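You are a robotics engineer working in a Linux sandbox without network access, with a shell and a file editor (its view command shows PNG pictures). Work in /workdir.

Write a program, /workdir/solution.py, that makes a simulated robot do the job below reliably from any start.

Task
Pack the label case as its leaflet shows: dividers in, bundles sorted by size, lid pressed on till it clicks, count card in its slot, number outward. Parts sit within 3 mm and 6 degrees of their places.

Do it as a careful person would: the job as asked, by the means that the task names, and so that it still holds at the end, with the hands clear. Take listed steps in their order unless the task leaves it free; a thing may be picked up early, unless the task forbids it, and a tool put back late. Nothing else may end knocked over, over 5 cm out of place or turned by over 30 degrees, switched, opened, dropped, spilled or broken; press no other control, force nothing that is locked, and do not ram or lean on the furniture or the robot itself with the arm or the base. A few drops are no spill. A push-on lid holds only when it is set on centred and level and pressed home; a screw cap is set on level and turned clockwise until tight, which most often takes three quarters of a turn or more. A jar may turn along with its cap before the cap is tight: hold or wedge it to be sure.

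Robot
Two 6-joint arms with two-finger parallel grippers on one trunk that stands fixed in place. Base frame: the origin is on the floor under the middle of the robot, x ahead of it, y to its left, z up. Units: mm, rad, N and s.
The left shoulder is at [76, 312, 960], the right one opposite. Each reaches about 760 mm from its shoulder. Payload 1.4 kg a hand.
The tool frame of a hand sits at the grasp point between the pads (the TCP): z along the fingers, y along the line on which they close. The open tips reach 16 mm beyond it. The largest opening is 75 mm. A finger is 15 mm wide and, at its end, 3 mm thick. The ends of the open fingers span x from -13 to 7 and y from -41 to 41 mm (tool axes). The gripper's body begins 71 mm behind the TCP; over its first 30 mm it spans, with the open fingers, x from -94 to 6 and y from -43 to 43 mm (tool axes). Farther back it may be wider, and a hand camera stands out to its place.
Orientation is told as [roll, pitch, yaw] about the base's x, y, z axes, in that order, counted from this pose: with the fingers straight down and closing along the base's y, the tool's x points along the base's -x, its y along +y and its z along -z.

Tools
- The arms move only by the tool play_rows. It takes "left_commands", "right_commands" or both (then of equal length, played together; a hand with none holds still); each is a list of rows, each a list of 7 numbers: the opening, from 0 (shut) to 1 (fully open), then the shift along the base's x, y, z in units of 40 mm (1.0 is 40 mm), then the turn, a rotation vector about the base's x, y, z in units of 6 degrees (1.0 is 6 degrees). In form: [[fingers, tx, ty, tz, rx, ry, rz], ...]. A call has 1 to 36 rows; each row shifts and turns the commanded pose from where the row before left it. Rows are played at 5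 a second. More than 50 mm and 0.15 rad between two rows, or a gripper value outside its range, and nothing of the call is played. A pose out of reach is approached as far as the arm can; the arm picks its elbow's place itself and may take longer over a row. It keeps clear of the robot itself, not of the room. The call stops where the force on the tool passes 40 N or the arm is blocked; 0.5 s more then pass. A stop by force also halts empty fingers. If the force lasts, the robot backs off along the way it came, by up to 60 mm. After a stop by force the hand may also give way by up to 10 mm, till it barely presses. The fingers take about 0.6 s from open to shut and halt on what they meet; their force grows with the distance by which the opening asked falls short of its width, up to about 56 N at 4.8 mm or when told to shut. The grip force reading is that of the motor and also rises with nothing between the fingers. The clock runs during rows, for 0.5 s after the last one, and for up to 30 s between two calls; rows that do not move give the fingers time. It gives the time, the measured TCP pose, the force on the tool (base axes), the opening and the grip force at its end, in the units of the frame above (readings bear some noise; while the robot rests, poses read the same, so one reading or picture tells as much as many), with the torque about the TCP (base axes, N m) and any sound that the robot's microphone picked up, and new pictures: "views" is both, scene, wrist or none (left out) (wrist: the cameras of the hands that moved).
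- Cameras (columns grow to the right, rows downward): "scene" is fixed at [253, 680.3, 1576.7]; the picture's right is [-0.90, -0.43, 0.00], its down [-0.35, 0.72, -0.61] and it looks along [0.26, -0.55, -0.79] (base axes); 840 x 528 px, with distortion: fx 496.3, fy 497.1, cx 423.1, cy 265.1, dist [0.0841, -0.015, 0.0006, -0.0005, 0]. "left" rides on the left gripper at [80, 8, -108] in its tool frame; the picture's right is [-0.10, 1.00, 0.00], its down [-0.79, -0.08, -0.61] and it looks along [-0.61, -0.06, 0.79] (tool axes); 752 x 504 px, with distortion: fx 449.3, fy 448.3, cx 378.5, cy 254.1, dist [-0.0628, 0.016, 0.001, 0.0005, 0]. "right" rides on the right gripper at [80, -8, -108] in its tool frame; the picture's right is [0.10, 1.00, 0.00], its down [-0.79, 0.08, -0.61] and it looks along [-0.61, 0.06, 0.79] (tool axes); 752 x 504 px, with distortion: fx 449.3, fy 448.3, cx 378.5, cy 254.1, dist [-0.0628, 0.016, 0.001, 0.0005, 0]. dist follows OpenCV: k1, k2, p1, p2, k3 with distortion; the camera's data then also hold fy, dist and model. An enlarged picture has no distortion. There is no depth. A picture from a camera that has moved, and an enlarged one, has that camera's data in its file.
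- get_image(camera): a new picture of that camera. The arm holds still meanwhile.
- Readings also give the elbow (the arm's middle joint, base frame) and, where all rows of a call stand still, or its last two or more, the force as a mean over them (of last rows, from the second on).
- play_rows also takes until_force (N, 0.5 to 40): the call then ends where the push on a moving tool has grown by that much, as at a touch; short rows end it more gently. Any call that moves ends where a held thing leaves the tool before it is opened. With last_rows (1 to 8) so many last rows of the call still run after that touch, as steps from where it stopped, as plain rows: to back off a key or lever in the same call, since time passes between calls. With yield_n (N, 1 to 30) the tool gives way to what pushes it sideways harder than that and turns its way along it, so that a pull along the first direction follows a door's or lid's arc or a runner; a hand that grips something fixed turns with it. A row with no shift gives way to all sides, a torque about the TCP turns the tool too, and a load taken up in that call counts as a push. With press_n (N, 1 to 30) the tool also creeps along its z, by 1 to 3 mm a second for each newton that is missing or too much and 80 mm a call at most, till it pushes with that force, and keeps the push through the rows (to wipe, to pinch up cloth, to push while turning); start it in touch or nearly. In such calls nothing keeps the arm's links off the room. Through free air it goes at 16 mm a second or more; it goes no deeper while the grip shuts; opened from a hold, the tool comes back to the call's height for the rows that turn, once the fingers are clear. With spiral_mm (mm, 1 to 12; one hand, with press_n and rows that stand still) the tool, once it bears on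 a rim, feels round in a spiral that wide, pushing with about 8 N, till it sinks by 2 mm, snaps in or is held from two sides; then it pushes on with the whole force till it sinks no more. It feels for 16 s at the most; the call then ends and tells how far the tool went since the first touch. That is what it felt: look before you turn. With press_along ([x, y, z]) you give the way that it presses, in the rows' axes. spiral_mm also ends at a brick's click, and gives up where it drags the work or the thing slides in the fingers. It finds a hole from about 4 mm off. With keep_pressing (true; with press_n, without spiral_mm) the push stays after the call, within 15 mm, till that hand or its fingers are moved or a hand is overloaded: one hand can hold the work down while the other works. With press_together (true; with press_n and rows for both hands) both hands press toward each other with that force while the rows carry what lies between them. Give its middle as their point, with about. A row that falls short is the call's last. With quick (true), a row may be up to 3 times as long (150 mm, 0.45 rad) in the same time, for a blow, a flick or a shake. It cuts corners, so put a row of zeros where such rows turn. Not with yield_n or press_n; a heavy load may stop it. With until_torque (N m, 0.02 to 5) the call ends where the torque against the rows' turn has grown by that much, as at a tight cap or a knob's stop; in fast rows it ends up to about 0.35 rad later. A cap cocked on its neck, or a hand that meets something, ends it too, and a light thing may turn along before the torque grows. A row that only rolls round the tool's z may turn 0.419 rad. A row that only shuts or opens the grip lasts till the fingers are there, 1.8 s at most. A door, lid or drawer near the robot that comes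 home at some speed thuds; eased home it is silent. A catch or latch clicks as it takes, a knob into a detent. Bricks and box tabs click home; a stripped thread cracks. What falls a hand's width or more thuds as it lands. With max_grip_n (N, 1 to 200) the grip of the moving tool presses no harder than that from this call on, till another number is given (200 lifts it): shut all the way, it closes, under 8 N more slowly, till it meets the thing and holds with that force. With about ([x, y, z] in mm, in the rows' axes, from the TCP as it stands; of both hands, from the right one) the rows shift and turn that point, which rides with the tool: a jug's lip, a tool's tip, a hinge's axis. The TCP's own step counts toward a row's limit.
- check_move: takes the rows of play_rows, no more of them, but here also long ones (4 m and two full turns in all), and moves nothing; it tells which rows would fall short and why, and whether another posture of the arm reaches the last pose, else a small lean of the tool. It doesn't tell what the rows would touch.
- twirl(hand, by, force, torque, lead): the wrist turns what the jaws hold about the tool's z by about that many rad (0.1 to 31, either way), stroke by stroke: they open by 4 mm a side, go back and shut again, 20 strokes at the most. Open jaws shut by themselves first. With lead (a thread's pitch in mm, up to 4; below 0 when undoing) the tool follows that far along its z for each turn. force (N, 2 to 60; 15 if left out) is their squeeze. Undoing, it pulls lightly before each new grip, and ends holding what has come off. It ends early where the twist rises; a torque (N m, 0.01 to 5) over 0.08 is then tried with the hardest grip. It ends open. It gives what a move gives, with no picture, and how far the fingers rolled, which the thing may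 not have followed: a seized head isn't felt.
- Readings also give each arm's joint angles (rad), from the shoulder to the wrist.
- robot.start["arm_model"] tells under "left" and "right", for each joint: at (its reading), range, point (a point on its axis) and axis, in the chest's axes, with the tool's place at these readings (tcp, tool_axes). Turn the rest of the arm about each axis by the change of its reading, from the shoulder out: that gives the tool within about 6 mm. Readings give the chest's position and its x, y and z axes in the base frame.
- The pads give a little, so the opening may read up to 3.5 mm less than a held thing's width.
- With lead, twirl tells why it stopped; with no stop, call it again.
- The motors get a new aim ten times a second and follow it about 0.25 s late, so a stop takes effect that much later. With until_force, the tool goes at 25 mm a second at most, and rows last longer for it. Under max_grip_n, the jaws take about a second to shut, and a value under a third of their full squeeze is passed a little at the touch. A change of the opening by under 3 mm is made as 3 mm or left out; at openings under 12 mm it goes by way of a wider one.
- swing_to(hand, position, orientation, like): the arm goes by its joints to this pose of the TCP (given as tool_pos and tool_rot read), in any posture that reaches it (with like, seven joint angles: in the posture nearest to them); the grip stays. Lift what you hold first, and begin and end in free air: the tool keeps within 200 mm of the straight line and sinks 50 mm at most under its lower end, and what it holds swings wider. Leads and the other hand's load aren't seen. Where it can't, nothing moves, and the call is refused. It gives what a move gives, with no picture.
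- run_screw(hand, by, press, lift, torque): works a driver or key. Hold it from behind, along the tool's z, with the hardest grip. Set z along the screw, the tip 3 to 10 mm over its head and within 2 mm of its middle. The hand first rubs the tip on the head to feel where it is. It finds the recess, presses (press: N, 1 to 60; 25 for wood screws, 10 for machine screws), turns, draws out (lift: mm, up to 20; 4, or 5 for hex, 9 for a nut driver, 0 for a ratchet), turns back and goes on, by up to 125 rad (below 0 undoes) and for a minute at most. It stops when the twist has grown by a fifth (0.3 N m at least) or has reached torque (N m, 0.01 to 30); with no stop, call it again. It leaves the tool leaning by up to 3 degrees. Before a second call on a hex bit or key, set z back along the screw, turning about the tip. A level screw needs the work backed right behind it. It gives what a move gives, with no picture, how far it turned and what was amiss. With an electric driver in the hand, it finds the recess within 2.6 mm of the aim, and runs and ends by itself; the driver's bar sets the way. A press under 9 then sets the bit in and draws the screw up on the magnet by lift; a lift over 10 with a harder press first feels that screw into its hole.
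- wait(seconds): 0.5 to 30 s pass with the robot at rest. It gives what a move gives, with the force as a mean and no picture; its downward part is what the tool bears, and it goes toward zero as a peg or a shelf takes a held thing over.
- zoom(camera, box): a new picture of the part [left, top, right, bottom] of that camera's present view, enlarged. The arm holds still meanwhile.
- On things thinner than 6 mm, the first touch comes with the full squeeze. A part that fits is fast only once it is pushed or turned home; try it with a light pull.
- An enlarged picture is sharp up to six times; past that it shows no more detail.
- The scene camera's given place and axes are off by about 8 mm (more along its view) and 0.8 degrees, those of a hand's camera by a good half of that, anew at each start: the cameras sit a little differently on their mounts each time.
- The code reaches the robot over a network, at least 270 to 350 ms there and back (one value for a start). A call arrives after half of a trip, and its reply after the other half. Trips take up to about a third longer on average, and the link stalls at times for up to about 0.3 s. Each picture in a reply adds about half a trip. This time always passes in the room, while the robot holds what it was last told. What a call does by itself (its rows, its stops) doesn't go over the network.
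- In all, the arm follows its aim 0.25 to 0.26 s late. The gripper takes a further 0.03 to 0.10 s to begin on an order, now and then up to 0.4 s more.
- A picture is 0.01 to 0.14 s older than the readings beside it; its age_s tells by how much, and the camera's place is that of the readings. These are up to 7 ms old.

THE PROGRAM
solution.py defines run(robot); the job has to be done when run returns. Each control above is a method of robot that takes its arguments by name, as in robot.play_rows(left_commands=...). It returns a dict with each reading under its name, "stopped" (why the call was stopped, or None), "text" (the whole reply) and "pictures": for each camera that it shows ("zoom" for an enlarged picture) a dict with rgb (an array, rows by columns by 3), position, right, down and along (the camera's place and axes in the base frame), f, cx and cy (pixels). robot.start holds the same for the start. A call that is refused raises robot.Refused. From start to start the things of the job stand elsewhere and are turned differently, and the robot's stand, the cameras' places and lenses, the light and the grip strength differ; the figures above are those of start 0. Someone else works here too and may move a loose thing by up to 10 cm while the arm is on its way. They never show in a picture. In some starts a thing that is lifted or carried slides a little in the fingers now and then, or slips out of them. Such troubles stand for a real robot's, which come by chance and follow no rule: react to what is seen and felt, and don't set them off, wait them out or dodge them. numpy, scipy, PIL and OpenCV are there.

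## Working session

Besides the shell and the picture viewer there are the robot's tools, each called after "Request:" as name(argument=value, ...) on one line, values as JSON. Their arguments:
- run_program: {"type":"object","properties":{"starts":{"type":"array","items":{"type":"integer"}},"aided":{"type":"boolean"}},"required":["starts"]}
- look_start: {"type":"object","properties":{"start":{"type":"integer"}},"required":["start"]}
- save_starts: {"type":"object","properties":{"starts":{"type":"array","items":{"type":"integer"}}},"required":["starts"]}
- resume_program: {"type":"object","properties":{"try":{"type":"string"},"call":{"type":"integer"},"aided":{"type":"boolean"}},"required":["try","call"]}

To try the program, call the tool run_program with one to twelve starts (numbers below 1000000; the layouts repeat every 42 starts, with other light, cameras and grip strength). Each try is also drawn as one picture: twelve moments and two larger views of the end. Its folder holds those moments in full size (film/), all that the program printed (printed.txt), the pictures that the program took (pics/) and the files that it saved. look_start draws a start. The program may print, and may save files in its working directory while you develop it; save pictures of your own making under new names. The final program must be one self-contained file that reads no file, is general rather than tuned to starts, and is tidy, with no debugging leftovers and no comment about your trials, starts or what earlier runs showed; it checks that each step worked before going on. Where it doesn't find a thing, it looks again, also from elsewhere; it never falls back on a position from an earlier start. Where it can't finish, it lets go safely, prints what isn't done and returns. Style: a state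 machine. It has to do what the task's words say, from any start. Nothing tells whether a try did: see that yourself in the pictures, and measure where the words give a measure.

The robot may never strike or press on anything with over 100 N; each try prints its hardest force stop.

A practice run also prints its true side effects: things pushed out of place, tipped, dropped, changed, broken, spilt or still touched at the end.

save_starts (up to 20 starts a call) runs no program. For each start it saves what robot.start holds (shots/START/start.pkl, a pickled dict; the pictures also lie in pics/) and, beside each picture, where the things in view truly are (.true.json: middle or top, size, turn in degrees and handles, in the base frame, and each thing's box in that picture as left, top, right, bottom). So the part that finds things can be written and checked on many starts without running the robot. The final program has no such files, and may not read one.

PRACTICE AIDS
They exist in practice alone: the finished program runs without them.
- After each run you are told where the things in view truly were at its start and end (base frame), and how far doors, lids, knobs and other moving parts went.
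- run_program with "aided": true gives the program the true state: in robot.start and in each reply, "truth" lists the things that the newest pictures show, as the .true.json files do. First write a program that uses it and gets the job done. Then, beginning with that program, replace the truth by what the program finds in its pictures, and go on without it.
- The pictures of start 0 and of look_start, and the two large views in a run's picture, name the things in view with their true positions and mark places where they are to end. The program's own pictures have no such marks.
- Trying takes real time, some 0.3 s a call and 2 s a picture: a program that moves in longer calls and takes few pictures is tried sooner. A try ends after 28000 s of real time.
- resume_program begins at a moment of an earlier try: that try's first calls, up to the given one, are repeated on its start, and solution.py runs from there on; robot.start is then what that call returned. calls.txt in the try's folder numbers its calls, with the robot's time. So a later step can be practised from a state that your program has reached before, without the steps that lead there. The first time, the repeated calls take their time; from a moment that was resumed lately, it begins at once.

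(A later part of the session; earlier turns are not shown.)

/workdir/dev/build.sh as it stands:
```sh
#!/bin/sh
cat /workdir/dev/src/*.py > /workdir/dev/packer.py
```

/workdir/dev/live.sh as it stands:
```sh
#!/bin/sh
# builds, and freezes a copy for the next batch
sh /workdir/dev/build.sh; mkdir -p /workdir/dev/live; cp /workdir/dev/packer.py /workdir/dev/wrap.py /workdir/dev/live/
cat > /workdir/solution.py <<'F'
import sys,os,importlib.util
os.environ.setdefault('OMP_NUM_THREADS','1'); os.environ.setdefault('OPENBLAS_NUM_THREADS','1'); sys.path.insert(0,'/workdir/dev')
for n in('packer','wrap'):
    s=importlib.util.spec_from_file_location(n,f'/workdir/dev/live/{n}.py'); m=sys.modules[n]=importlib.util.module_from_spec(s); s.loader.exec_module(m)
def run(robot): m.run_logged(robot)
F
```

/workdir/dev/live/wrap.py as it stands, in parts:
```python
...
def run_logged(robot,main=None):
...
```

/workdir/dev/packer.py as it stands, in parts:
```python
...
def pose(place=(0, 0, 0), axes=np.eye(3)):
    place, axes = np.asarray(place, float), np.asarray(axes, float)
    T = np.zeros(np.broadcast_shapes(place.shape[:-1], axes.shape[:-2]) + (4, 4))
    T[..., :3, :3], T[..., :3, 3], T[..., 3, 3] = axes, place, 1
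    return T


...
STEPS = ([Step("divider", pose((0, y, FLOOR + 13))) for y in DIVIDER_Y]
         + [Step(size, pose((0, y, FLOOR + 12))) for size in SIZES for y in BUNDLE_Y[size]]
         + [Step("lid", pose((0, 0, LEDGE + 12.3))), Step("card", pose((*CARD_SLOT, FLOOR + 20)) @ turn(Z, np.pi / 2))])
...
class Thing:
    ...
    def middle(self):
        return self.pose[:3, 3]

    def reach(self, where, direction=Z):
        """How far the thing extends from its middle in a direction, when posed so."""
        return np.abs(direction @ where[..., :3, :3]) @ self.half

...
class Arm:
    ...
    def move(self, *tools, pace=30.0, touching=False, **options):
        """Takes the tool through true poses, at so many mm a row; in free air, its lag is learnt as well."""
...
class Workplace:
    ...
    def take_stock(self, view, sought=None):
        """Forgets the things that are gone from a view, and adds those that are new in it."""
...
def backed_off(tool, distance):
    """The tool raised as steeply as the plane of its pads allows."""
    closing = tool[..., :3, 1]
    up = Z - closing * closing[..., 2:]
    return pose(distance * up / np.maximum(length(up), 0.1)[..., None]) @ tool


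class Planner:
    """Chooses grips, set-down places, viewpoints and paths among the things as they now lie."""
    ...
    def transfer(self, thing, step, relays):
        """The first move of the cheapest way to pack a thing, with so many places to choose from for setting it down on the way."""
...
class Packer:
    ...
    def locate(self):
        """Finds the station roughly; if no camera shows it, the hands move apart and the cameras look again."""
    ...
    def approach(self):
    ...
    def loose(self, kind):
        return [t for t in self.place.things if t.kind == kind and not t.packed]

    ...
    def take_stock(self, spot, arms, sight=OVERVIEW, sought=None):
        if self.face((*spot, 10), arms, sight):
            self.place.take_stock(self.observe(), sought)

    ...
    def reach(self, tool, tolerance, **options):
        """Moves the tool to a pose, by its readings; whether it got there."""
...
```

```bash
cd /workdir/dev; cat src/70_packer.py
```

```text
# ------------------------------------------------------------------------------ state machine

SURVEY_SPOTS = dict(left=[(-15, 190), (-110, 290), (-240, 250), (-235, 70)],
                    right=[(-40, -130), (-90, -280), (-240, -265), (-235, -80)])
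GRIP_FORCE = dict.fromkeys(SIZES, 35) | dict(divider=200, card=200, lid=200, case=200)
LIGHT_GRIP, PRESS_FORCE = 9, 26
PECKS = [(0, 0, 0), (-1.5, 0, 0), (1.5, 0, 0), (0, -1.2, 0), (0, 1.2, 0), (-3, 0, 0), (3, 0, 0)]
# From this height above its place, a thing is past all that it could land on.
HOME_FROM = dict.fromkeys(SIZES, 9.0) | dict(divider=7.5, card=5.0, lid=4.0)
SHAKE = np.diff([(r * np.cos(a), r * np.sin(a), 0, 0, 0, 0) for a, r in enumerate([0] + [2.5] * 7 + [4] * 7 + [0])], axis=0)
OVERVIEW = 0.25 * X - Z
TRIES_PER_STEP, LID_STEP = 14, len(STEPS) - 2


class Unfinished(Exception):
    """The job can't be carried on."""


class Slipped(Exception):
    """What the hand held has left it."""


class Blocked(Exception):
    """The arm was stopped on its way, or the case is not where it should be."""


class Packer:
    """Each state is a method that returns the next state."""

    def __init__(self, robot):
        self.robot, self.place = robot, Workplace()
        self.arms = [Arm(robot, "left"), Arm(robot, "right")]
        self.arm = self.step = self.plan = self.taken_from = None
        self.packed, self.tries, self.pecks = [None] * len(STEPS), [0] * len(STEPS), 0
        self.unsurveyed = [([arm], spot) for arm in self.arms[::-1] for spot in SURVEY_SPOTS[arm.side]]
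        self.index, self.chores = None, []
        self.parked, self.shunned = set(), []

    def run(self):
        state = self.locate
        try:
            while state:
                try:
                    state = state()
                except Slipped:
                    state = self.recover
                except Blocked:
                    state = self.retry if self.place.held else self.back_away
        except (Unfinished, self.robot.Refused) as trouble:
            print("Stopped:", trouble)
        self.finish()

    # States.

    def locate(self):
        """Finds the station roughly; if no camera shows it, the hands move apart and the cameras look again."""
        pictures = self.robot.start["pictures"]
        for _ in range(3):
            for view in [View(pictures["scene"])] + [arm.view_of(pictures[arm.side]) for arm in self.arms]:
                view.pose = pose(-BOARD_HEIGHT * Z) @ view.pose
                found = find_case(view, "station")
                if found:
                    for arm in self.arms:
                        arm.stand = inverse(pose(BOARD_HEIGHT * Z) @ found[0]) @ arm.foot
                    self.place.robot.pose = self.arms[0].robot_frame
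                    return self.survey
            for arm in self.arms:
                arm.move(pose((25, 60 * arm.outward, 0)) @ arm.tool)
            pictures = {name: self.robot.get_image(camera=name)["pictures"][name] for name in pictures}
        raise Unfinished("the case is not to be seen")

    def survey(self):
        arms, spot = self.unsurveyed.pop(0)
        self.take_stock(spot, arms)
        return self.choose

    def choose(self):
        """Plans the next move towards the first step that isn't done, after any chore that comes before it."""
        index = (self.packed + [None]).index(None)
        if self.unsurveyed:
            return self.survey
        if self.place.unread():
            return self.identify
        if self.place.lost:
            return self.search
        if index != self.index:
            self.index = index
            self.chores = self.slides() * (not 0 < index <= LID_STEP) + [self.inspect] * (index in (LID_STEP, len(STEPS)))
        if self.chores:
            return self.chores.pop(0)
        if index == len(STEPS):
            return None
        self.step, self.tries[index] = STEPS[index], self.tries[index] + 1
        if self.tries[index] > TRIES_PER_STEP:
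            raise Unfinished(f"too many tries at the {self.step.kind}")
        loose = self.loose(self.step.kind)
        loose = [t for t in loose if self.place.in_case(t)] or loose
        for relays, limit in ((0, FAIR_COST), (12, 3 * FAIR_COST), (36, np.inf)):
            plans = [self.planner(t).transfer(t, self.step, relays) for t in loose]
            self.plan = min(plans, key=lambda plan: plan.cost, default=None)
            if self.plan and self.plan.cost < limit:
                return self.approach
        self.chores, self.unsurveyed = self.slides(), [(self.arms, t.middle[:2]) for t in loose]
        self.place.lost.append((self.step.kind, self.step.goal[:2, 3]))
        self.tries[index] += 1
        return self.search

    def make_way(self):
        lid = next(iter(self.loose("lid")), None)
        planner = self.planner(lid)
        return self.undertake(planner.lid_aside(lid)) if lid and planner.stretch(self.place.case.pose) > 25 else self.choose

    def fetch_case(self):
        planner = self.planner(self.place.case)
        return self.undertake(planner.case_nearer()) if planner.stretch(self.place.case.pose) > 5 else self.choose

    def present_slot(self):
        place, card = self.place, next(iter(self.loose("card")), None)
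        if not card or self.planner(card).transfer(card, STEPS[-1], 0).cost < 3.5:
            return self.choose
        return self.undertake(self.planner(place.case, card, *self.packed).case_for_card(self.packed[-2], card))

    def return_case(self):
        away = difference(self.place.case.pose, pose())
        if length(away[:3]) < 22 and length(away[3:]) < 0.2:
            return self.choose
        return self.undertake(self.planner(self.place.case, *self.packed).case_home(self.packed[-2]))

    def search(self):
        """Looks where a thing was lost, and then farther and farther off while it is missing."""
        (kind, last), sight = self.place.lost.pop(), OVERVIEW + 0.4 * Y * (sum(self.tries) % 3 - 1)
        for spot in sorted(sum(SURVEY_SPOTS.values(), [last]), key=lambda other: length(other - last)):
            if self.place.lacks(kind):
                self.take_stock(spot, self.arms, sight, kind)
        return self.choose

    def identify(self):
        """A bundle that lies on its side is looked at aslant, to tell its size and which way to roll it."""
        place, thing = self.place, self.place.unread()[0]
        for sight in (thing.pose[:3, 2] - Z, -thing.pose[:3, 2] - Z):
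            if not thing.print_seen and self.face(thing.middle, self.arms, sight, 230):
                view = self.observe()
                if thing.kind == UNKNOWN:
                    place.things.remove(thing)
                    place.add_patches(view)
                    if place.taken(thing.pose) or place.find_again(view, thing) is False:
                        break
                    place.things.append(thing)
                place.find_again(view, thing)
        thing.print_seen = True
        return self.choose

    def approach(self):
        plan, thing, place = self.plan, self.plan.thing, self.place
        planned = thing.pose
        self.travel(plan.arm, backed_off(planned @ plan.approach, 30), plan.width + 2 * plan.gap)
        view = self.observe()
        if thing is not place.case and not thing.packed and place.find_again(view, thing) is False:
            place.lose(thing, thing.middle)
            return self.search
        change = difference(thing.pose, planned)
        unchanged = length(change[:3]) < 6 and length(change[3:]) < 0.15 and not place.add_patches(view)
        return self.grasp if unchanged else self.choose

    def grasp(self):
        plan, thing, arm, place = self.plan, self.plan.thing, self.arm, self.place
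        by_edges, skew = thing.kind in PLATES and plan.width > 10, length(difference(plan.grip, plan.approach)[3:])
        askew, wedged = skew > 0.15, skew > 0.25 and thing.kind in PLATES
        tool = backed_off(thing.pose @ plan.approach, 3 * wedged)
        if not (self.reach(backed_off(tool, 22), 2.5) and self.reach(tool, 1.5, until_force=15)):
            self.shunned.append(tool)
            return self.back_away
        arm.set_fingers(0, max_grip_n=LIGHT_GRIP if by_edges or askew else GRIP_FORCE[thing.kind])
        if not max(plan.width - 4, 0.5) < arm.width < plan.width + 2.5 + 2 * askew:
            arm.set_fingers(max(arm.width, plan.width) + 2 * plan.gap)
            self.shunned.append(tool)
            return self.back_away
        if plan.deed == "slide":
            return self.slide
        off = difference(inverse(arm.tool) @ thing.pose, inverse(plan.approach)) * (1, 0, 1, 0, 1, 0)
        place.held, place.as_gripped, self.taken_from = thing, nudged(inverse(plan.grip), off), thing.pose
        place.in_hand, self.pecks, arm.clicked = place.as_gripped, 0, False
        arm.move(backed_off(arm.tool, 18), pace=4 if askew else 6)
        if wedged:
            arm.move(pose(20 * Z) @ arm.tool, pace=4)
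            self.doubt_board()
        if askew and not by_edges:
            arm.set_fingers(0, max_grip_n=GRIP_FORCE[thing.kind])
        return self.carry

    def slide(self):
        arm, thing, place = self.arm, self.plan.thing, self.place
        start = arm.tool
        self.reach(self.plan.target @ inverse(thing.pose) @ start, 2.5)
        change = levelled(arm.tool @ inverse(start))
        self.let_go()
        self.doubt_board()
        if thing is place.case or thing.packed:
            place.move_case(change @ place.case.pose, start[:3, 3])
        else:
            thing.pose = change @ thing.pose
        self.take_stock(thing.middle[:2], [arm])
        return self.choose

    def carry(self):
        place, plan = self.place, self.plan
        self.check_held()
        if plan.deed != "put back" and not self.feasible():
            return self.put_back
        self.travel(self.arm, self.aim(32 * Z))
        view = self.observe()
        if plan.deed == "pack":
            return self.insert if place.held_seen else self.put_back
        crowded = plan.deed == "relay" and any(length(t.middle - plan.target[:3, 3]) < 60 for t in place.add_patches(view))
        return self.put_back if crowded else self.set_down

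    def set_down(self):
        if self.place.held.kind not in PLATES:
            self.steer(6 * Z, 4.0)
            self.lower(0 * Z)
        elif not (self.steer(16 * Z, 0.8) and self.lower(2 * Z) < 3):
            return self.retry
        return self.release

    def insert(self):
        kind, lean = self.step.kind, (self.plan.target @ self.plan.grip)[:3, 2] * (1, 1, 0)
        peck = self.step.goal[:3, :3] @ PECKS[self.pecks % len(PECKS)] - lean
        if kind in SIZES:
            aside = np.sign(np.diff(BUNDLE_Y[kind])[0]) * 2.0 * Y
            stages = [(30 * Z + aside, 1.3), (21 * Z + aside, 3.0), (17 * Z + peck, 0.9)]
        else:
            stages = dict(divider=[(17 * Z + peck, 0.9)], card=[(15 * Z + peck, 0.8)], lid=[(28 * Z, 2.0), (15 * Z + peck, 1.0)])[kind]
        for offset, tolerance in stages:
            self.steer(offset, tolerance)
        height = self.release_height()
        if height + self.lower(height * Z + peck) > max(height + 1.5, HOME_FROM[kind]):
            return self.retry
        return self.press if kind == "lid" else self.release

    def retry(self):
        if self.lid_home():
            return self.press
        self.pecks += 1
        spent = self.pecks > len(PECKS) * (self.plan.deed == "pack" or self.place.held.kind in PLATES)
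        if spent and self.plan.deed == "put back":
            self.touch_down()
            return self.release
        self.arm.move(pose(15 * Z) @ self.arm.tool, pace=6)
        if spent:
            return self.put_back
        if self.plan.deed == "pack" and not self.place.case_seen and self.face(self.place.case.middle, [self.arm]):
            self.observe()
        return self.carry

    def put_back(self):
        self.shunned.append(self.aim(0 * Z))
        target = self.planner().refuge(self.plan, self.step, self.taken_from)
        self.plan, self.pecks = self.plan._replace(deed="put back", target=target), 0
        return self.carry

    def press(self):
        self.arm.play(np.zeros((15, 6)), press_n=PRESS_FORCE, press_along=[0, 0, -1])
        self.arm.play(np.zeros((12, 6)), press_n=1, press_along=[0, 0, -1])
        self.arm.command = self.arm.reading
        return self.release if self.lid_home() else self.retry

    def release(self):
        thing = self.place.held
        self.let_go()
        if self.plan.deed == "pack":
            thing.pose = self.place.case.pose @ self.step.goal
        else:
            thing.pose = settled(thing, thing.pose, self.place.level_under(thing))
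        return self.verify

    def verify(self):
        thing, step = self.plan.thing, self.step if self.plan.deed == "pack" else None
        if self.examine(thing, step, None if thing.kind in PLATES else self.observe()) is False:
            self.place.lose(thing, thing.middle)
            return self.search
        if step and self.seated(thing, step):
            thing.packed, self.packed[self.index] = True, thing
            thing.pose = thing.pose if thing.kind in SIZES else self.place.case.pose @ step.goal
        return self.choose

    def inspect(self):
        """Looks over all that is packed and uncovered; what has come out of place is to be done again."""
        if self.face(self.place.case.middle, self.arms):
            view, covered = self.observe(), LID_STEP if self.packed[LID_STEP] else 0
            for index, thing in list(enumerate(self.packed))[covered:]:
                if thing and (self.examine(thing, STEPS[index], view) is False or not self.seated(thing, STEPS[index])):
                    thing.packed, self.packed[index] = False, None
        return self.choose

    def back_away(self):
        spot = self.arm.tool[:2, 3]
        self.arm.move(backed_off(self.arm.tool, 30), pace=8)
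        self.unsurveyed.append(([self.arm], spot))
        return self.choose

    def recover(self):
        thing, self.place.held = self.place.held, None
        self.arm.move(backed_off(self.arm.tool, 30), pace=8)
        self.place.lose(thing, self.arm.tool[:3, 3])
        return self.search

    def finish(self):
        if self.place.held:
            self.touch_down()
            self.let_go()
        for arm in self.arms * bool(self.arm):
            self.park(arm)
        left = [step.kind for step, thing in zip(STEPS, self.packed) if thing is None]
        print("Not done: " + ", ".join(left) if left else "The case is packed.")

    # Actions that the states share.

    def planner(self, *without):
        return Planner(self.place, self.arms, (self.place.held, *without), self.shunned)

    def loose(self, kind):
        return [t for t in self.place.things if t.kind == kind and not t.packed]

    def slides(self):
        """The chores that get the case to where the step needs it, each a few times over in case it is interrupted."""
        chores = ([self.make_way, self.fetch_case], [self.present_slot], [self.return_case])[max(self.index - LID_STEP, 0)]
        return [chore for chore in chores for _ in range(3)]

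    def undertake(self, plan):
        self.plan, change = plan, difference(plan.target, plan.thing.pose)
        worthwhile = length(change[:3]) > 12 or length(change[3:]) > 0.1
        return self.approach if worthwhile and np.isfinite(plan.cost) else self.choose

    def feasible(self):
        """Whether the hand can reach the target and has room there, with the thing lying in it as it does."""
        tool, points = self.aim(15 * Z), hand_points(round(self.plan.width))
        return not self.arm.falls_short(tool) and self.planner().relief.room(tool[None], points)[0] > 0

    def lid_home(self):
        return self.arm.clicked and self.place.held.kind == "lid"

    def doubt_board(self):
        for arm in self.arms:
            arm.doubt_stand()

    def observe(self):
        self.check_held()
        return self.place.observe(self.arm)

    def check_held(self):
        if self.place.held and self.arm.width < max(self.plan.width - 5, 0.4):
            raise Slipped

    def park(self, arm):
        if arm not in self.parked:
            aside = arm.robot_frame @ pose((290, 520 * arm.outward, 960)) @ FINGERS_DOWN
            arm.opening = WIDE_OPEN
            arm.move(*self.planner().path(arm, aside), pace=48)
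            self.parked.add(arm)

    def travel(self, arm, tool, opening=WIDE_OPEN):
        for other in self.arms:
            if other is not arm:
                self.park(other)
        self.arm, arm.opening = arm, 0 if self.place.held else min(opening, WIDE_OPEN)
        self.parked.discard(arm)
        for _ in range(4):
            if arm.move(*self.planner().path(arm, tool), pace=32 if self.place.held else 48):
                return
            self.check_held()
            if not arm.stretched:
                break
        raise Blocked

    def face(self, spot, arms, sight=OVERVIEW, distance=290):
        """Takes a hand camera to where it shows a spot; whether there is such a place."""
        found = self.planner().viewpoint(arms, spot, sight, distance)
        if found:
            self.travel(*found)
        return bool(found)

    def take_stock(self, spot, arms, sight=OVERVIEW, sought=None):
        if self.face((*spot, 10), arms, sight):
            self.place.take_stock(self.observe(), sought)

    def examine(self, thing, step, view):
        """Finds a thing again in a view, and from closer ones until it shows, seated if a step is given."""
        found = view and self.place.find_again(view, thing)
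        across = thing.pose[:3, 1] * np.sign(thing.pose[:3, 1] @ (X - self.arm.outward * Y))
        for sight in (across - Z, X - Z, OVERVIEW):
            if found and (not step or self.seated(thing, step)):
                break
            if self.face(thing.middle, [self.arm], sight, 210):
                found = self.place.find_again(self.observe(), thing)
        return found

    def reach(self, tool, tolerance, **options):
        """Moves the tool to a pose, by its readings; whether it got there."""
        for _ in range(4):
            if length(difference(tool, self.arm.tool)[:3]) < tolerance:
                return True
            if not self.arm.move(tool, pace=6, **options) and not self.arm.stretched:
                return False
        return length(difference(tool, self.arm.tool)[:3]) < 2 * tolerance

    def touch_down(self):
        self.arm.move(pose((BENCH - self.arm.tool[2, 3]) * Z) @ self.arm.tool, pace=5, until_force=12)

    def let_go(self):
        self.arm.set_fingers(max(self.plan.width + 5, 13))
        self.place.held = None
        self.arm.move(backed_off(self.arm.tool, 15), pace=6)
        self.arm.move(backed_off(self.arm.tool, 35), pace=18)

    def target(self):
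        return self.place.case.pose @ self.plan.target if self.plan.deed == "pack" else self.plan.target

    def aim(self, offset):
        """The tool pose that has the held thing at its target plus an offset."""
        return pose(self.place.case.pose[:3, :3] @ offset) @ self.target() @ inverse(self.place.in_hand)

    def steer(self, offset, tolerance):
        """Brings the held thing to its target plus an offset, by sight; whether it got there."""
        held = self.place.held
        corners = CORNERS[CORNERS[:, 2] < 0] * held.half
        for _ in range(5):
            astray = length((self.aim(offset) - self.arm.tool)[:2, 3]) > 20
            if astray or not self.feasible() or self.plan.deed == "pack" and not self.place.case_seen:
                raise Blocked
            self.arm.move(self.aim(offset), pace=4, touching=True)
            if self.arm.lag[2] > 5.5 or self.lid_home():
                raise Blocked
            self.arm.learn_lag()
            self.observe()
            miss = apply(held.pose, corners) - apply(self.aim(offset) @ self.place.in_hand, corners)
            if np.abs(miss[:, :2]).max() < tolerance and abs(miss[:, 2].mean()) < 2.5:
                return True
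        return False

    def lower(self, offset):
        """Lowers the held thing in short steps towards its target plus an offset, shaking it once if it catches.

        Returns how far above that it stops.
        """
        arm, goal, shakes = self.arm, self.aim(offset), [SHAKE] * (self.place.held.kind not in SIZES)
        for _ in range(14):
            above, lag = arm.tool[2, 3] - goal[2, 3], arm.lag[2]
            if lag > 4 and above > 5 and shakes:
                arm.play(shakes.pop())
            elif lag > 4 or above < 0.7:
                break
            else:
                arm.move(pose((above - lag - np.clip(above, 1, 3)) * Z) @ goal, touching=True)
            self.check_held()
        self.observe()
        return above

    def release_height(self):
        """The least height above its place at which the fingers can open without touching anything."""
        heights = np.linspace(0, RELEASE_HEIGHT[self.step.kind], 12)[2:]
        tools = pose(heights[:, None] * Z) @ self.aim(0 * Z)
        room = self.planner().relief.room(tools, hand_points(max(self.plan.width + 5, 13)))
        return min(heights[room >= 2], default=heights[-1])

    def seated(self, thing, step):
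        misses = difference(thing.pose, self.place.case.pose @ step.goal @ thing.twins())
        play = (4.8, 4.8, 3.2) if thing.kind in PLATES else 3.2
        return length(misses[0, :3] / play) < 1 and length(misses[:, 3:]).min() < 0.11


def run(robot):
    Packer(robot).run()
```

```bash
cd /workdir/dev; cat wrap.py; cat ev.sh s2.sh; cat cnt.py; cat rp.py; cat m2.py; cat u1.py; cat t4.sh; cat ../runs/022_start4/solution.py; ls ../runs | tail -15
```

```text
"""Development wrapper: logs states, calls and snapshots."""
from dbg import *
import contextlib,traceback,warnings
warnings.filterwarnings('ignore','Gimbal')
KIND={'divider':'divider','count card':'card','case lid':'lid','l label bundle':'red','spare label bundle':'purple','label case':'case',**{k+' label bundle':k for k in SIZES}}
class Proxy:
    def __init__(s,r): s.r=r; s.start=r.start; s.Refused=r.Refused; s.n=0; s.pics={'left':0,'right':0,'scene':0,'zoom':0}; s.truth=None; s.last=None
    def __getattr__(s,name):
        if name.startswith('__') or name=='r': raise AttributeError(name)
        def f(**kw):
            o=getattr(s.r,name)(**kw); s.n+=1
            for c in o.get('pictures',{}): s.pics[c]+=1; s.last=(c,s.pics[c],{k:v for k,v in o['pictures'][c].items() if k!='rgb'}); s.truth=o.get('truth')
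            if name=='play_rows':
                h='left' if 'left_commands' in kw else 'right'; rows=np.array(kw[h+'_commands'])
                extra={k:v for k,v in o.items() if not k.startswith(('left','right','chest')) and k not in('text','stopped','clock','truth','pictures')}
                print(f"   #{s.n} t{o['clock']} {h[0]} n{len(rows)} g{rows[0,0]*75:.0f} d",rows[:,1:4].sum(0)*40,'w',o[h+'_grip_width'],o[h+'_grasp_force'],'F',o[h+'_force'],{k:v for k,v in kw.items() if 'comm' not in k} or '',('STOP '+o['stopped']) if o['stopped'] else '',('EXTRA '+str(extra)) if extra else '')
            return o
        return f
def rv(T): return np.degrees(Rotation.from_matrix(T[:3,:3]).as_euler('xyz'))
def snap(place,arm):
    a=copy.copy(arm); a.robot=None; a.reply=None; return pickle.dumps((place,a))
def run_logged(robot,main=None):
    px=Proxy(robot); log=[]; W=None
    if 'truth' in robot.start:
        c=[t for t in robot.start['truth'] if t['name']=='green work board']
        if c: W=np.array(c[0]['centre'])+[92.6,0,0]
        c=[t for t in robot.start['truth'] if t['name']=='count card']
        if c: W=np.array(c[0]['centre'])+[87.6,-245,-20]
    P=Packer(px); obs=Workplace.observe; t0=time.time()
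    def observe(self,arm):
        b=snap(self,arm); v=obs(self,arm); log.append(dict(state=b,pic=px.last,truth=px.truth,W=W,call=px.n,st=cur[0]))
        line=f'  L{len(log)-1} #{px.n} tool {arm.tool[:3,3]} lag {arm.lag[2]:.1f} case {self.case.middle[:2]} {rv(self.case.pose)[2]:.2f} '+' '.join(notes); notes.clear()
        if self.held and P.plan: d=difference(self.held.pose,P.target()); e=difference(self.in_hand,inverse(P.plan.grip)); line+=f' off {d[:3]} {np.degrees(d[3:])} slide {e[:3]} {np.degrees(e[4]):.1f}'+err(self.held)
        print(line); return v
    def err(t):
        if W is None or not px.truth: return ''
        c=[t.middle-(np.array(u['centre'])-W-(12*Z if t.kind=='lid' else 0)) for u in px.truth if KIND.get(u['name'])==t.kind]
        return f' ERR {min(c,key=length).round(1)}' if c else ''
    notes=[]; cur=['']; fc=packer.fit_camera; ft=packer.fit_thing; fa=Workplace.find_again; ts=Workplace.take_stock; lastfit=[None]
    def fit_camera_(v,l,*a): f=fc(v,l,*a); notes.append(f'{l.kind[0]}{f.share:.2f}/{f.count}'); return f
    fr=Workplace.fit_resting
    def fr_(*a): f=lastfit[0]=fr(*a); return f
    Workplace.fit_resting=fr_
    def fit_thing_(v,k,*a):
        f=ft(v,k,*a)
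        if sys._getframe(1).f_code.co_name=='find_held': notes.append(f'h{f.share:.2f}/{f.count}')
        return f
    def find_again_(self,v,t):
        p=t.pose; r=fa(self,v,t); d=difference(t.pose,p)
        if sys._getframe(1).f_code.co_name!='take_stock' or r is False: print(f'  again {t.kind} {r} {lastfit[0].share:.2f}/{lastfit[0].count} at',t.middle,rv(t.pose).round(),'moved',d[:3],np.degrees(d[3:]).round(1),err(t))
        return r
    def take_stock_(self,v,*a):
        old=list(self.things); t=time.process_time(); ts(self,v,*a)
        for t_ in self.things:
            if t_ not in old: print('  new',t_.kind,t_.middle,rv(t_.pose).round(),t_.print_seen,err(t_))
    packer.fit_camera=fit_camera_; packer.fit_thing=fit_thing_; Workplace.observe=observe; Workplace.find_again=find_again_; Workplace.take_stock=take_stock_
    def wrap(name):
        f=getattr(P,name)
        def g():
            cur[0]=name; print(f'== {name} #{px.n} real {time.time()-t0:.0f} cpu {time.process_time():.0f}',flush=True); r=f()
            if r and r.__name__=='approach':
                p=P.plan; print(f'PLAN step {P.packed.index(None) if None in P.packed else -1} {p.thing.kind} at',p.thing.middle.round(),p.arm.side,'w',p.width,'gap',p.gap,p.deed,'cost %.2f'%p.cost,'grip',rv(p.grip@FINGERS_DOWN).round(),'skew %.0f'%np.degrees(length(difference(p.grip,p.approach)[3:])),'target',p.target[:3,3].round(),rv(p.target).round())
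            return r
        g.__name__=name; setattr(P,name,g)
    import inspect,re
    src=inspect.getsource(Packer); 
    for n in re.findall(r'def (\w+)\(self\)',src[src.index('# States.'):src.index('# Actions')]): wrap(n)
    with open('out.txt','w') as f, contextlib.redirect_stdout(f):
        try: (main or Packer.run)(P)
        except Exception: traceback.print_exc(file=f)
    pickle.dump(log,open('log.pkl','wb')); print(open('out.txt').read().splitlines()[-1][:200],P.tries)
#!/bin/sh
# unusual events of a run
awk '/^  L[0-9]/{l=$1} /^== (retry|search|recover|back_away|finish|inspect|tamp|put_back)|False [01]\.|again .* None|STOP|heard|Stopped|Error|again .* True .*moved/{print l,$0} /^PLAN/{if($3==s)print l,$0; s=$3}' /workdir/runs/$1/out.txt | grep -v 'again .* True' | sed -E 's/ +/ /g; s/\[ /[/g; s/([0-9])\.[0-9]*([] ,])/\1\2/g; s/real [0-9]+ cpu [0-9]+//; s/moved.*ERR/ERR/; s/ target.*//; s/stopped in row//; s/F \[[^]]*\]//' | cut -c1-${2:-125} | uniq -f1
#!/bin/sh
sh /workdir/dev/seg.sh $1 $2 $3 400 | sed -E 's/ case \[[^]]*\] [-0-9.]+//; s/; the commanded.*//; s/stopped in row//; s/the force on the tool passed its limit//; s/\(the readings[^)]*\)//' | cut -c1-${4:-200}
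import re,glob,sys,collections,numpy as np
for f in sorted(sum([glob.glob(f'/workdir/runs/{p}_start*/out.txt') for p in sys.argv[1:]],[])):
    C=collections.Counter(); kind='';t=0
    for l in open(f):
        if l.startswith('PLAN'): kind=l.split()[3]+l.split()[2]+('' if ' pack ' in l else 'r' if ' relay ' in l else 's')
        if l.startswith('== '):
            st=l.split()[1]
            if st in('retry','put_back','recover','back_away','search'): C[kind+':'+st]+=1
        if 'STOP' in l and 'until_force' not in l: C['STOP']+=1
        m=re.match(r'   #\d+ t(\d+)',l)
        if m: t=m[1]
    print(f[14:-8],t,' '.join(f'{k}×{v}' for k,v in C.items()),'|',l.strip()[:40] if 'packed' not in l else '')
"""Replays logged looks."""
from wrap import *
def load(run):
    d=glob.glob(f'/workdir/runs/{run}')[0]; L=pickle.load(open(d+'/log.pkl','rb'))
    for e in L: e['dir']=d
    return L
def picture(e):
    c,k,meta=e['pic']; f=sorted(glob.glob(e['dir']+f'/pics/*_{c}.png'),key=lambda f:int(os.path.basename(f).split('_')[0]))[k-(c=='zoom')]
    return dict(meta,rgb=cv2.imread(f)[...,::-1])
class Fake:
    def __init__(s,e): s.e=e
    def get_image(s,camera): return dict(pictures={camera:picture(s.e)})
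def refresh(w):
    for k,v in Workplace().__dict__.items(): w.__dict__.setdefault(k,v)
    for t in w.others():
        keep={k:v for k,v in t.__dict__.items() if k in('print_seen','packed','covariance')}; t.__init__(t.kind,t.pose); t.__dict__.update(keep)
    for k,v in Workplace().__dict__.items(): w.__dict__.setdefault(k,v)
def replay(e):
    w,a=state(e); v=w.observe(a); return w,a,v
def state(e):
    w,a=pickle.loads(e['state']); a.robot=Fake(e); refresh(w); a.__dict__.setdefault('located',bool(a.sightings)); a.__dict__.setdefault('prior',(np.zeros(24),np.diag(ERROR_SPREAD**-2))); return w,a
def crop(v,things,centre,half,scale,lines=True):
    im=draw(v,things if lines else [],scale); u=(np.array(centre)*scale).astype(int); h=np.array(half)*scale
    u=np.clip(u,h,np.array(im.shape[1::-1])-h).astype(int); h=h.astype(int); return im[u[1]-h[1]:u[1]+h[1],u[0]-h[0]:u[0]+h[0]]
def true_of(e,kind,near):
    c=[np.array(u['centre'])-e['W']-(12*Z if kind=='lid' else 0) for u in e['truth'] if KIND.get(u['name'])==kind]
    return min(c,key=lambda p:length(p-near)) if c else None
if __name__=='__main__':
    run,mode,*idx=sys.argv[1:]; L=load(run); ims=[]
    if os.path.exists('/workdir/pics/m1.png'): os.remove('/workdir/pics/m1.png')
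    for i in map(int,idx):
        w,a,v=replay(L[i])
        if mode=='f': ims.append(draw(v,w.others(),.85))
        if mode=='r': ims.append(draw(v,[],.85))
        if mode=='c':
            u=v.project(apply(a.tool,[0,0,22])); ims+=[crop(v,w.others(),u,(80,105),2,l) for l in(False,True)]
    mont(ims,2 if mode in 'fr' else 4,'/workdir/pics/m1.png')
# montage of looks from several runs: mode run:idx ...
from rp import *
mode=sys.argv[1]; ims=[]
if os.path.exists('/workdir/pics/m1.png'): os.remove('/workdir/pics/m1.png')
for s in sys.argv[2:]:
    r,i=s.split(':'); w,a,v=replay(load(r.replace('_','_start'))[int(i)])
    if mode=='c': u=v.project(apply(a.tool,[0,0,22])); ims+=[crop(v,w.others(),u,(80,105),2,l) for l in(False,True)]
    else: ims.append(draw(v,w.others() if mode=='f' else [],.8))
mont(ims,4 if mode=='c' else 2,'/workdir/pics/m1.png')
from rp import *
ims=[]
for s in sys.argv[1:]:
    run,i,kind,near=s.split(':'); near=np.array(eval(near),float); L=load(run.replace('_','_start')); i=int(i)
    w,a,v=replay(L[i]); w.things=[t for t in w.things if length(t.middle-near)>30]
    px=v.project(near); mat=SHAPES[kind][-1].material; best=[]
    for M in (v.materials,v.glossy_materials):
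      bl=[(p,ar) for p,ar in blobs(M[mat]&w.unexplained(v,mat,'wood'),60) if length(p-px)<50]
      print(s,'blobs',[(p.round(),int(ar)) for p,ar in bl])
      for p,ar in bl:
        spot=v.on_level(p,10); lev=w.level_under(Thing(kind,pose(spot)))
        for g in match_patch(v,kind,p,lev):
            f=w.fit_resting(v,kind,g,w.others()); print('  lev',lev,'guess',g[:3,3].round(),rv(g).round(),'-> %.2f/%d'%(f.share,f.count),f.pose[:3,3].round(),rv(f.pose).round()); best.append(f)
    ims.append(crop(v,[Thing(kind,max(best,key=lambda f:f.share).pose)]+w.others() if best else [],px,(60,60),2))
mont(ims,6,'/workdir/pics/m1.png')
#!/bin/sh
cd /workdir; echo "$@" | xargs -n 1 -P 2 python3 dev/t4.py
import sys,os,importlib.util
os.environ.setdefault('OMP_NUM_THREADS','1'); os.environ.setdefault('OPENBLAS_NUM_THREADS','1'); sys.path.insert(0,'/workdir/dev')
for n in('packer','wrap'):
    s=importlib.util.spec_from_file_location(n,f'/workdir/dev/live/{n}.py'); m=sys.modules[n]=importlib.util.module_from_spec(s); s.loader.exec_module(m)
def run(robot): m.run_logged(robot)
from packer import *
def main(P):
    rng=np.random.default_rng(int(abs(P.robot.start['left_tool_pos'][0])*10))
    P.locate(); arm=P.arms[0]
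    for spot in ((-15,190),(-110,290),(-130,30)): P.take_stock(spot,[arm])
    for k in (0,1,12):
        P.step=STEPS[k]; P.index=k
        plans=[Planner(P.place,[arm],[t]).transfer(t,P.step,0) for t in P.loose(P.step.kind) if t.middle[1]>240]
        P.plan=min(plans,key=lambda p:p.cost)
        if not np.isfinite(P.plan.cost): continue
        P.approach(); P.grasp()
        path=P.planner().path(arm,P.aim(32*Z)); n=rng.integers(2,len(path)-1)
        play=arm.play
        def dropping(steps,**o):
            rows=np.c_[np.zeros(len(steps)),steps/np.repeat([40,np.radians(6)],3)]; rows[-2:,0]=.15
            arm.note(P.robot.play_rows(left_commands=rows.tolist())); arm.command=arm.reading
        arm.play=dropping; arm.move(*path[:n+1],pace=32); arm.play=play
        t=P.place.held; P.place.held=None; P.place.things.remove(t); spot=arm.tool[:3,3]*(1,1,0); print('DROP',t.kind,arm.tool[:3,3])
        for sight in (OVERVIEW,OVERVIEW+.4*Y): 
            if P.face(spot,[arm],sight): P.observe()
def run(robot): m.run_logged(robot,main); print(os.getcwd())
026_start244
026_start245
027_start240
028_start246
028_start247
028_start248
028_start249
028_start250
028_start251
028_start252
028_start254
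028_start255
028_start257
028_start264
028_start282
```

```bash
cd /workdir/runs; for f in 02[3458]_start*/out.txt; do awk -v f=${f%/*} '/^PLAN/{k=$4} /max_grip_n.: 9/{if(k=="divider"||k=="card"){p=1; print f,k,$0; next}} p&&/^   #/{print "      ",$0; n++; if($0~/max_grip_n/||n>3){p=0;n=0}}' $f; done | sed -E 's/F \[[^]]*\]//; s/d \[[^]]*\]//; s/ +/ /g' | tr '\n' ' ' | sed -E 's/(02[0-9]_start)/\n\1/g' | sed -E 's/t[0-9.]+ [lr] //g; s/.max_grip_n.: //g' | cut -c1-200
```

```text
023_start131 divider #41 n2 g0 w 3.4 11.4 {9}   #42 n5 g0 w 2.4 7.3   #43 n5 g0 w 2.4 6.3   #44 n2 g0 w 1.7 49.6 {200}  
023_start131 divider #72 n2 g0 w 45.9 5.8 {9}   #73 n4 g0 w 45.9 6.4   #74 n11 g0 w 45.9 5.9   #76 n3 g0 w 45.9 5.9   #78 n3 g0 w 45.9 6.0  
023_start131 divider #112 n2 g0 w 2.7 12.1 {9}   #113 n5 g0 w 2.4 10.2   #114 n5 g0 w 2.4 10.4   #115 n2 g0 w 1.7 50.3 {200}  
023_start138 divider #61 n2 g0 w 2.7 7.5 {9}   #62 n5 g0 w 2.0 13.4   #63 n5 g0 w 2.0 13.3   #64 n2 g0 w 1.6 53.4 {200}  
023_start138 divider #110 n2 g0 w 45.6 11.9 {9}   #111 n3 g0 w 45.6 11.4   #112 n10 g0 w 45.6 11.4   #114 n5 g0 w 45.6 11.5   #116 n1 g0 w 45.6 12.0  
023_start138 divider #150 n2 g0 w 2.7 25.1 {9}   #151 n5 g0 w 2.0 20.3   #152 n5 g0 w 2.0 20.8   #153 n2 g0 w 2.0 20.6 {200}  
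023_start151 divider #107 n2 g0 w 2.7 10.2 {9}   #108 n5 g0 w 2.4 8.4   #109 n5 g0 w 2.4 9.0   #110 n2 g0 w 2.4 8.7 {200}  
023_start47 divider #54 n2 g0 w 3.1 12.9 {9}   #55 n5 g0 w 2.3 7.0   #56 n5 g0 w 2.3 6.8   #57 n2 g0 w 1.8 50.0 {200}  
023_start47 divider #78 n2 g0 w 45.5 10.8 {9}   #79 n3 g0 w 45.5 10.9   #80 n11 g0 w 45.5 10.6   #82 n4 g0 w 45.5 10.6   #84 n1 g0 w 45.5 10.6  
023_start47 divider #114 n2 g0 w 3.1 12.9 {9}   #115 n5 g0 w 2.6 5.8   #116 n5 g0 w 2.6 6.1   #117 n2 g0 w 1.8 49.6 {200}  
023_start86 divider #147 n2 g0 w 2.9 12.0 {9}   #148 n5 g0 w 2.2 9.8   #149 n5 g0 w 2.2 9.5   #150 n2 g0 w 1.8 57.9 {200}  
024_start109 divider #94 n2 g0 w 45.6 10.4 {9}   #95 n3 g0 w 45.6 10.2   #96 n16 g0 w 45.6 10.6   #98 n4 g0 w 45.6 10.9   #100 n1 g0 w 45.6 10.3  
024_start87 divider #23 n2 g0 w 2.5 11.8 {9}   #24 n5 g0 w 2.2 9.8   #25 n2 g0 w 1.6 55.9 {200}  
024_start87 divider #52 n2 g0 w 3.0 12.3 {9}   #53 n5 g0 w 2.4 8.0   #54 n5 g0 w 2.2 8.3   #55 n2 g0 w 1.6 55.9 {200}  
024_start89 divider #48 n2 g0 w 3.0 11.2 {9}   #49 n5 g0 w 2.4 7.6   #50 n5 g0 w 2.4 7.4   #51 n2 g0 w 1.6 50.1 {200}  
024_start89 divider #72 n2 g0 w 45.6 10.0 {9}   #73 n3 g0 w 45.6 10.3   #74 n10 g0 w 45.6 10.7   #76 n5 g0 w 45.6 10.0   #78 n1 g0 w 45.6 10.3  
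024_start89 divider #93 n2 g0 w 3.2 11.0 {9}   #94 n5 g0 w 2.4 7.2   #95 n5 g0 w 2.4 6.5   #96 n2 g0 w 1.6 50.0 {200}  
024_start89 card #441 n2 g0 w 2.4 11.1 {9}   #442 n5 g0 w 1.8 9.3   #443 n2 g0 w 1.0 50.7 {200}  
024_start92 divider #23 n2 g0 w 2.3 12.8 {9}   #24 n5 g0 w 2.3 11.2   #25 n2 g0 w 1.5 60.0 {200}  
024_start92 divider #47 n2 g0 w 3.0 13.8 {9}   #48 n5 g0 w 2.3 10.0   #49 n5 g0 w 2.3 10.2   #50 n2 g0 w 1.5 59.7 {200}  
024_start96 divider #61 n2 g0 w 2.9 11.3 {9}   #62 n5 g0 w 2.4 8.1   #63 n5 g0 w 2.4 8.5   #64 n2 g0 w 1.7 53.0 {200}  
024_start96 divider #94 n2 g0 w 45.6 10.8 {9}   #95 n4 g0 w 45.6 11.2   #96 n10 g0 w 45.6 11.1   #98 n5 g0 w 45.6 10.8   #100 n1 g0 w 45.6 10.9  
024_start96 divider #115 n2 g0 w 3.1 11.7 {9}   #116 n5 g0 w 2.4 7.3   #117 n5 g0 w 2.4 7.1   #118 n2 g0 w 1.7 53.0 {200}  
024_start96 card #485 n2 g0 w 2.4 12.1 {9}   #486 n5 g0 w 1.9 10.1   #487 n2 g0 w 1.2 52.8 {200}  
025_start126 divider #74 n2 g0 w 2.7 11.6 {9}   #75 n5 g0 w 2.3 10.5   #76 n5 g0 w 2.3 10.3   #77 n2 g0 w 1.5 56.0 {200}  
025_start128 divider #109 n2 g0 w 3.0 12.4 {9}   #110 n5 g0 w 2.5 8.9   #111 n5 g0 w 2.5 8.5   #112 n2 g0 w 2.2 8.2 {200}  
028_start246 divider #79 n2 g0 w 2.6 11.6 {9}   #80 n5 g0 w 2.4 10.0   #81 n2 g0 w 1.9 53.9 {200}  
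028_start247 divider #73 n2 g0 w 2.4 10.8 {9}   #74 n5 g0 w 2.4 10.0   #75 n2 g0 w 1.8 53.5 {200}  
028_start249 divider #23 n2 g0 w 3.0 7.6 {9}   #24 n5 g0 w 2.1 13.3   #25 n2 g0 w 1.6 54.9 {200}  
028_start249 divider #47 n2 g0 w 3.1 12.2 {9}   #48 n5 g0 w 2.4 7.7   #49 n5 g0 w 2.4 8.1   #50 n2 g0 w 1.6 55.7 {200}  
028_start250 divider #60 n2 g0 w 2.9 9.1 {9}   #61 n5 g0 w 2.5 7.8   #62 n5 g0 w 2.5 7.7   #63 n2 g0 w 2.5 7.8 {200}  
028_start252 divider #81 n2 g0 w 2.8 11.7 {9}   #82 n5 g0 w 2.3 10.0   #83 n5 g0 w 2.3 9.5   #84 n2 g0 w 1.7 55.8 {200}  
028_start254 divider #66 n2 g0 w 2.3 11.9 {9}   #67 n5 g0 w 2.1 11.0   #68 n2 g0 w 1.7 57.8 {200}  
028_start254 divider #189 n2 g0 w 45.6 9.1 {9}   #190 n4 g0 w 45.6 9.4   #191 n19 g0 w 45.6 9.0   #193 n4 g0 w 45.6 9.1   #195 n1 g0 w 45.6 9.3  
028_start255 divider #24 n2 g0 w 3.3 5.9 {9}   #25 n5 g0 w 2.2 11.0   #26 n2 g0 w 1.9 55.8 {200}  
028_start255 divider #56 n2 g0 w 3.0 12.6 {9}   #57 n5 g0 w 2.2 8.1   #58 n5 g0 w 2.2 8.3   #59 n2 g0 w 1.9 55.9 {200}  
028_start257 divider #51 n2 g0 w 2.9 12.4 {9}   #52 n5 g0 w 2.4 9.9   #53 n5 g0 w 2.4 10.0   #54 n2 g0 w 1.7 50.1 {200}  
028_start257 divider #104 n2 g0 w 45.6 10.5 {9}   #105 n3 g0 w 45.6 10.5   #106 n10 g0 w 45.6 11.1   #108 n5 g0 w 45.6 10.6   #110 n2 g0 w 45.6 10.8  
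028_start257 divider #145 n2 g0 w 2.9 13.1 {9}   #146 n5 g0 w 2.4 7.2   #147 n5 g0 w 2.4 7.7   #148 n2 g0 w 1.7 50.3 {200}  
028_start257 card #507 n2 g0 w 2.4 11.9 {9}   #508 n5 g0 w 1.9 8.8   #509 n2 g0 w 1.0 49.7 {200}  
028_start264 divider #57 n2 g0 w 0.0 18.9 {9}   #58 n2 g16 w 15.8 0.0   #59 n4 g16 w 15.8 0.1   #60 n18 g75 w 74.9 0.1   #62 n18 g16 w 18.0 0.1  
028_start264 divider #70 n2 g0 w 2.9 12.3 {9}   #71 n5 g0 w 2.2 9.1   #72 n5 g0 w 2.2 8.4   #73 n2 g0 w 2.2 9.3 {200}  
028_start264 divider #342 n2 g0 w 45.4 10.5 {9}   #343 n3 g0 w 45.4 10.7   #344 n10 g0 w 45.4 10.9   #346 n5 g0 w 45.4 11.2   #348 n1 g0 w 45.4 11.3  
028_start264 divider #367 n2 g0 w 2.9 24.1 {9}   #368 n5 g0 w 2.2 20.7   #369 n5 g0 w 2.2 20.4   #370 n2 g0 w 2.2 20.2 {200}  
028_start282 divider #123 n2 g0 w 3.4 9.7 {9}   #124 n5 g0 w 2.4 12.4   #125 n5 g0 w 2.4 12.2   #126 n2 g0 w 1.7 59.2 {200}  
```

```bash
cd /workdir/dev; sh live.sh; cat >> ../solution.py <<'E'
from packer import *
def main(P):
    P.locate(); arm=P.arms[0]
    for spot in ((-15,190),(-110,290)): P.take_stock(spot,[arm])
    P.step=STEPS[0]; P.index=0
    plans=[Planner(P.place,[arm],[t]).transfer(t,P.step,0) for t in P.loose(P.step.kind) if t.middle[1]>240]
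    P.plan=min(plans,key=lambda p:p.cost); P.approach()
    tool=P.plan.thing.pose@P.plan.approach
    P.reach(backed_off(tool,22),2.5); P.reach(tool,1.)
    def F(*a,**k):
        arm.opening=a[0]; rows=[[a[0]/75,0,0,0,0,0,0]]*2; o=P.robot.r.play_rows(left_commands=rows,**k); return '%.1f/%.0f'%(o['left_grip_width'],o['left_grasp_force'])
    for first,second in ((9,200),(15,200),(20,200),(9,45),(15,45),(20,45),(5,200),(7,200),(20,52),(20,70)):
        for k in range(4):
            print('EXP',first,second,F(0,max_grip_n=first),F(0),F(0,max_grip_n=second),F(0),F(0,max_grip_n=second-1),F(14))
    arm.move(backed_off(arm.tool,40))
def run(robot): m.run_logged(robot,main); print(os.getcwd())
E
```

```text
(no output)
```

Request:
run_program(starts=[4], aided=true)

```text
start 4: the program ran to its end; ended at 373 s after 250 calls; force stops 0; side effects: none; picture: runs/029_start4/film.png
truly, at the start (base frame, mm): divider middle [550.0, 295.0, 753.0], turned 0.0 degrees; divider middle [495.0, 295.0, 753.0], turned 0.0 degrees; xxl label bundle middle [325.0, 348.0, 752.0], turned 28.0 degrees; xxxl label bundle middle [376.0, 244.0, 752.0], turned -70.0 degrees; xl label bundle middle [274.0, 140.0, 752.0], turned -168.0 degrees; xxxl label bundle middle [314.0, 70.0, 752.0], turned 173.0 degrees; xxxl label bundle middle [314.0, -63.0, 752.0], turned 155.0 degrees; xxl label bundle middle [283.0, -151.0, 752.0], turned -131.0 degrees; xl label bundle middle [351.0, -194.0, 752.0], turned -178.0 degrees; xxxl label bundle middle [405.0, -185.0, 752.0], turned -85.0 degrees; xxl label bundle middle [465.0, -180.0, 752.0], turned -90.0 degrees; count card middle [440.0, 295.0, 760.0], turned -90.0 degrees; case lid middle [400.0, 50.0, 764.0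], turned -90.0 degrees; l label bundle middle [308.0, 15.0, 752.0], turned -94.0 degrees; green work board middle [435.0, 50.0, 740.0], turned -90.0 degrees; spare label bundle middle [335.0, -328.0, 742.0], turned -84.0 degrees
truly, at the end (base frame, mm): divider middle [550.0, 295.0, 753.0], turned 0.0 degrees; divider middle [495.0, 296.0, 753.0], turned 0.0 degrees; xxl label bundle middle [325.0, 348.0, 752.0], turned 28.0 degrees; xxxl label bundle middle [376.0, 244.0, 752.0], turned -70.0 degrees; xl label bundle middle [274.0, 140.0, 752.0], turned -168.0 degrees; xxxl label bundle middle [314.0, 70.0, 752.0], turned 173.0 degrees; xxxl label bundle middle [314.0, -63.0, 752.0], turned 155.0 degrees; xxl label bundle middle [283.0, -151.0, 752.0], turned -131.0 degrees; xl label bundle middle [351.0, -194.0, 752.0], turned -178.0 degrees; xxxl label bundle middle [405.0, -185.0, 752.0], turned -85.0 degrees; xxl label bundle middle [465.0, -180.0, 752.0], turned -90.0 degrees; count card middle [440.0, 295.0, 760.0], turned -90.0 degrees; case lid middle [400.0, 50.0, 764.0], turned -90.0 degrees; small square tray middle [370.0, -440.0, 741.0], turned -90.0 degrees; label case middle [513.0, 50.0, 748.0], turned -90.0 degrees; green work board middle [435.0, 50.0, 740.0], turned -90.0 degrees
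   #10 t372.9 l n2 g14 d [ 0.66 -0.25 40.04] w 13.7 0.0 F [0.3, 0.2, -1.9]    [0, 0, 0, 0, 0, 0, 0, 0, 0, 0, 0, 0, 0]
/workdir/runs/029_start4
```

```bash
cd /workdir/runs; grep EXP 029_start4/out.txt
```

```text
EXP 9 200 2.3/12 2.3/13 1.7/60 1.7/60 1.7/60 13.7/0
EXP 9 200 2.3/13 2.3/13 1.7/60 1.7/60 1.7/60 13.7/0
EXP 9 200 2.3/12 2.3/13 1.7/60 1.7/60 1.7/60 13.7/0
EXP 9 200 2.3/13 2.3/13 1.7/61 1.7/60 1.7/60 13.7/0
EXP 15 200 2.1/19 2.1/19 1.7/60 1.7/60 1.7/60 13.7/0
EXP 15 200 2.3/12 2.3/12 2.3/11 2.3/12 2.3/11 14.2/0
EXP 15 200 2.1/28 2.1/28 2.1/28 2.1/28 2.1/28 14.1/0
EXP 15 200 1.9/33 1.9/33 1.9/33 1.9/33 1.9/33 13.9/0
EXP 20 200 2.1/19 2.1/19 1.7/60 1.7/60 1.7/60 13.7/0
EXP 20 200 2.1/19 2.1/20 1.7/60 1.7/60 1.7/60 13.7/0
EXP 20 200 2.1/19 2.1/20 1.7/60 1.7/60 1.7/60 13.7/0
EXP 20 200 2.1/32 1.9/32 1.9/32 1.9/32 1.9/32 13.9/0
EXP 9 45 2.3/13 2.3/12 1.7/60 1.7/60 1.9/37 13.9/0
EXP 9 45 2.3/13 2.3/12 1.7/60 1.7/59 1.9/37 13.9/0
EXP 9 45 2.3/13 2.3/12 1.7/60 1.7/60 1.9/36 13.9/0
EXP 9 45 2.3/13 2.3/13 1.7/59 1.7/60 1.9/37 13.9/0
EXP 15 45 2.1/19 2.1/19 1.7/60 1.7/60 1.9/37 13.9/0
EXP 15 45 2.1/19 2.1/19 1.7/60 1.7/60 1.9/36 13.9/0
EXP 15 45 2.1/19 2.1/18 1.7/61 1.7/60 1.9/37 13.9/0
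EXP 15 45 1.9/35 1.9/35 1.7/60 1.7/60 1.9/37 13.9/0
EXP 20 45 2.1/19 2.1/19 1.7/60 1.7/60 1.9/37 13.9/0
EXP 20 45 1.9/35 1.9/35 1.7/60 1.7/60 1.9/37 13.9/0
EXP 20 45 2.1/20 2.1/20 1.7/60 1.7/60 1.9/37 13.9/0
EXP 20 45 2.1/20 2.1/19 1.7/60 1.7/60 1.9/36 13.9/0
EXP 5 200 2.5/7 2.5/7 1.7/60 1.7/60 1.7/60 13.7/0
EXP 5 200 2.5/7 2.5/7 1.7/60 1.7/60 1.7/60 13.7/0
EXP 5 200 2.5/6 2.5/6 1.7/60 1.7/60 1.7/60 13.7/0
EXP 5 200 2.5/9 2.5/9 1.7/60 1.7/60 1.7/60 13.7/0
EXP 7 200 2.5/10 2.5/10 1.7/61 1.7/60 1.7/60 13.7/0
EXP 7 200 2.5/10 2.5/10 1.7/60 1.7/60 1.7/60 13.7/0
EXP 7 200 2.5/10 2.5/10 1.7/60 1.7/60 1.7/60 13.7/0
EXP 7 200 2.5/10 2.5/10 1.7/60 1.7/60 1.7/60 13.7/0
EXP 20 52 2.1/19 2.1/19 1.7/60 1.7/60 1.7/60 13.7/0
EXP 20 52 2.1/20 2.1/20 1.7/60 1.7/60 1.7/60 13.7/0
EXP 20 52 2.1/19 2.1/20 1.7/60 1.7/60 1.7/60 13.7/0
EXP 20 52 1.9/32 1.9/32 1.7/60 1.7/60 1.7/60 13.7/0
EXP 20 70 2.1/32 1.9/33 1.9/32 1.9/32 1.9/33 13.9/0
EXP 20 70 1.9/35 1.9/36 1.9/36 1.9/36 1.9/36 13.9/0
EXP 20 70 2.1/19 2.1/20 1.7/60 1.7/60 1.7/60 13.7/0
EXP 20 70 2.1/20 2.1/20 1.7/60 1.7/60 1.7/60 13.7/0
```

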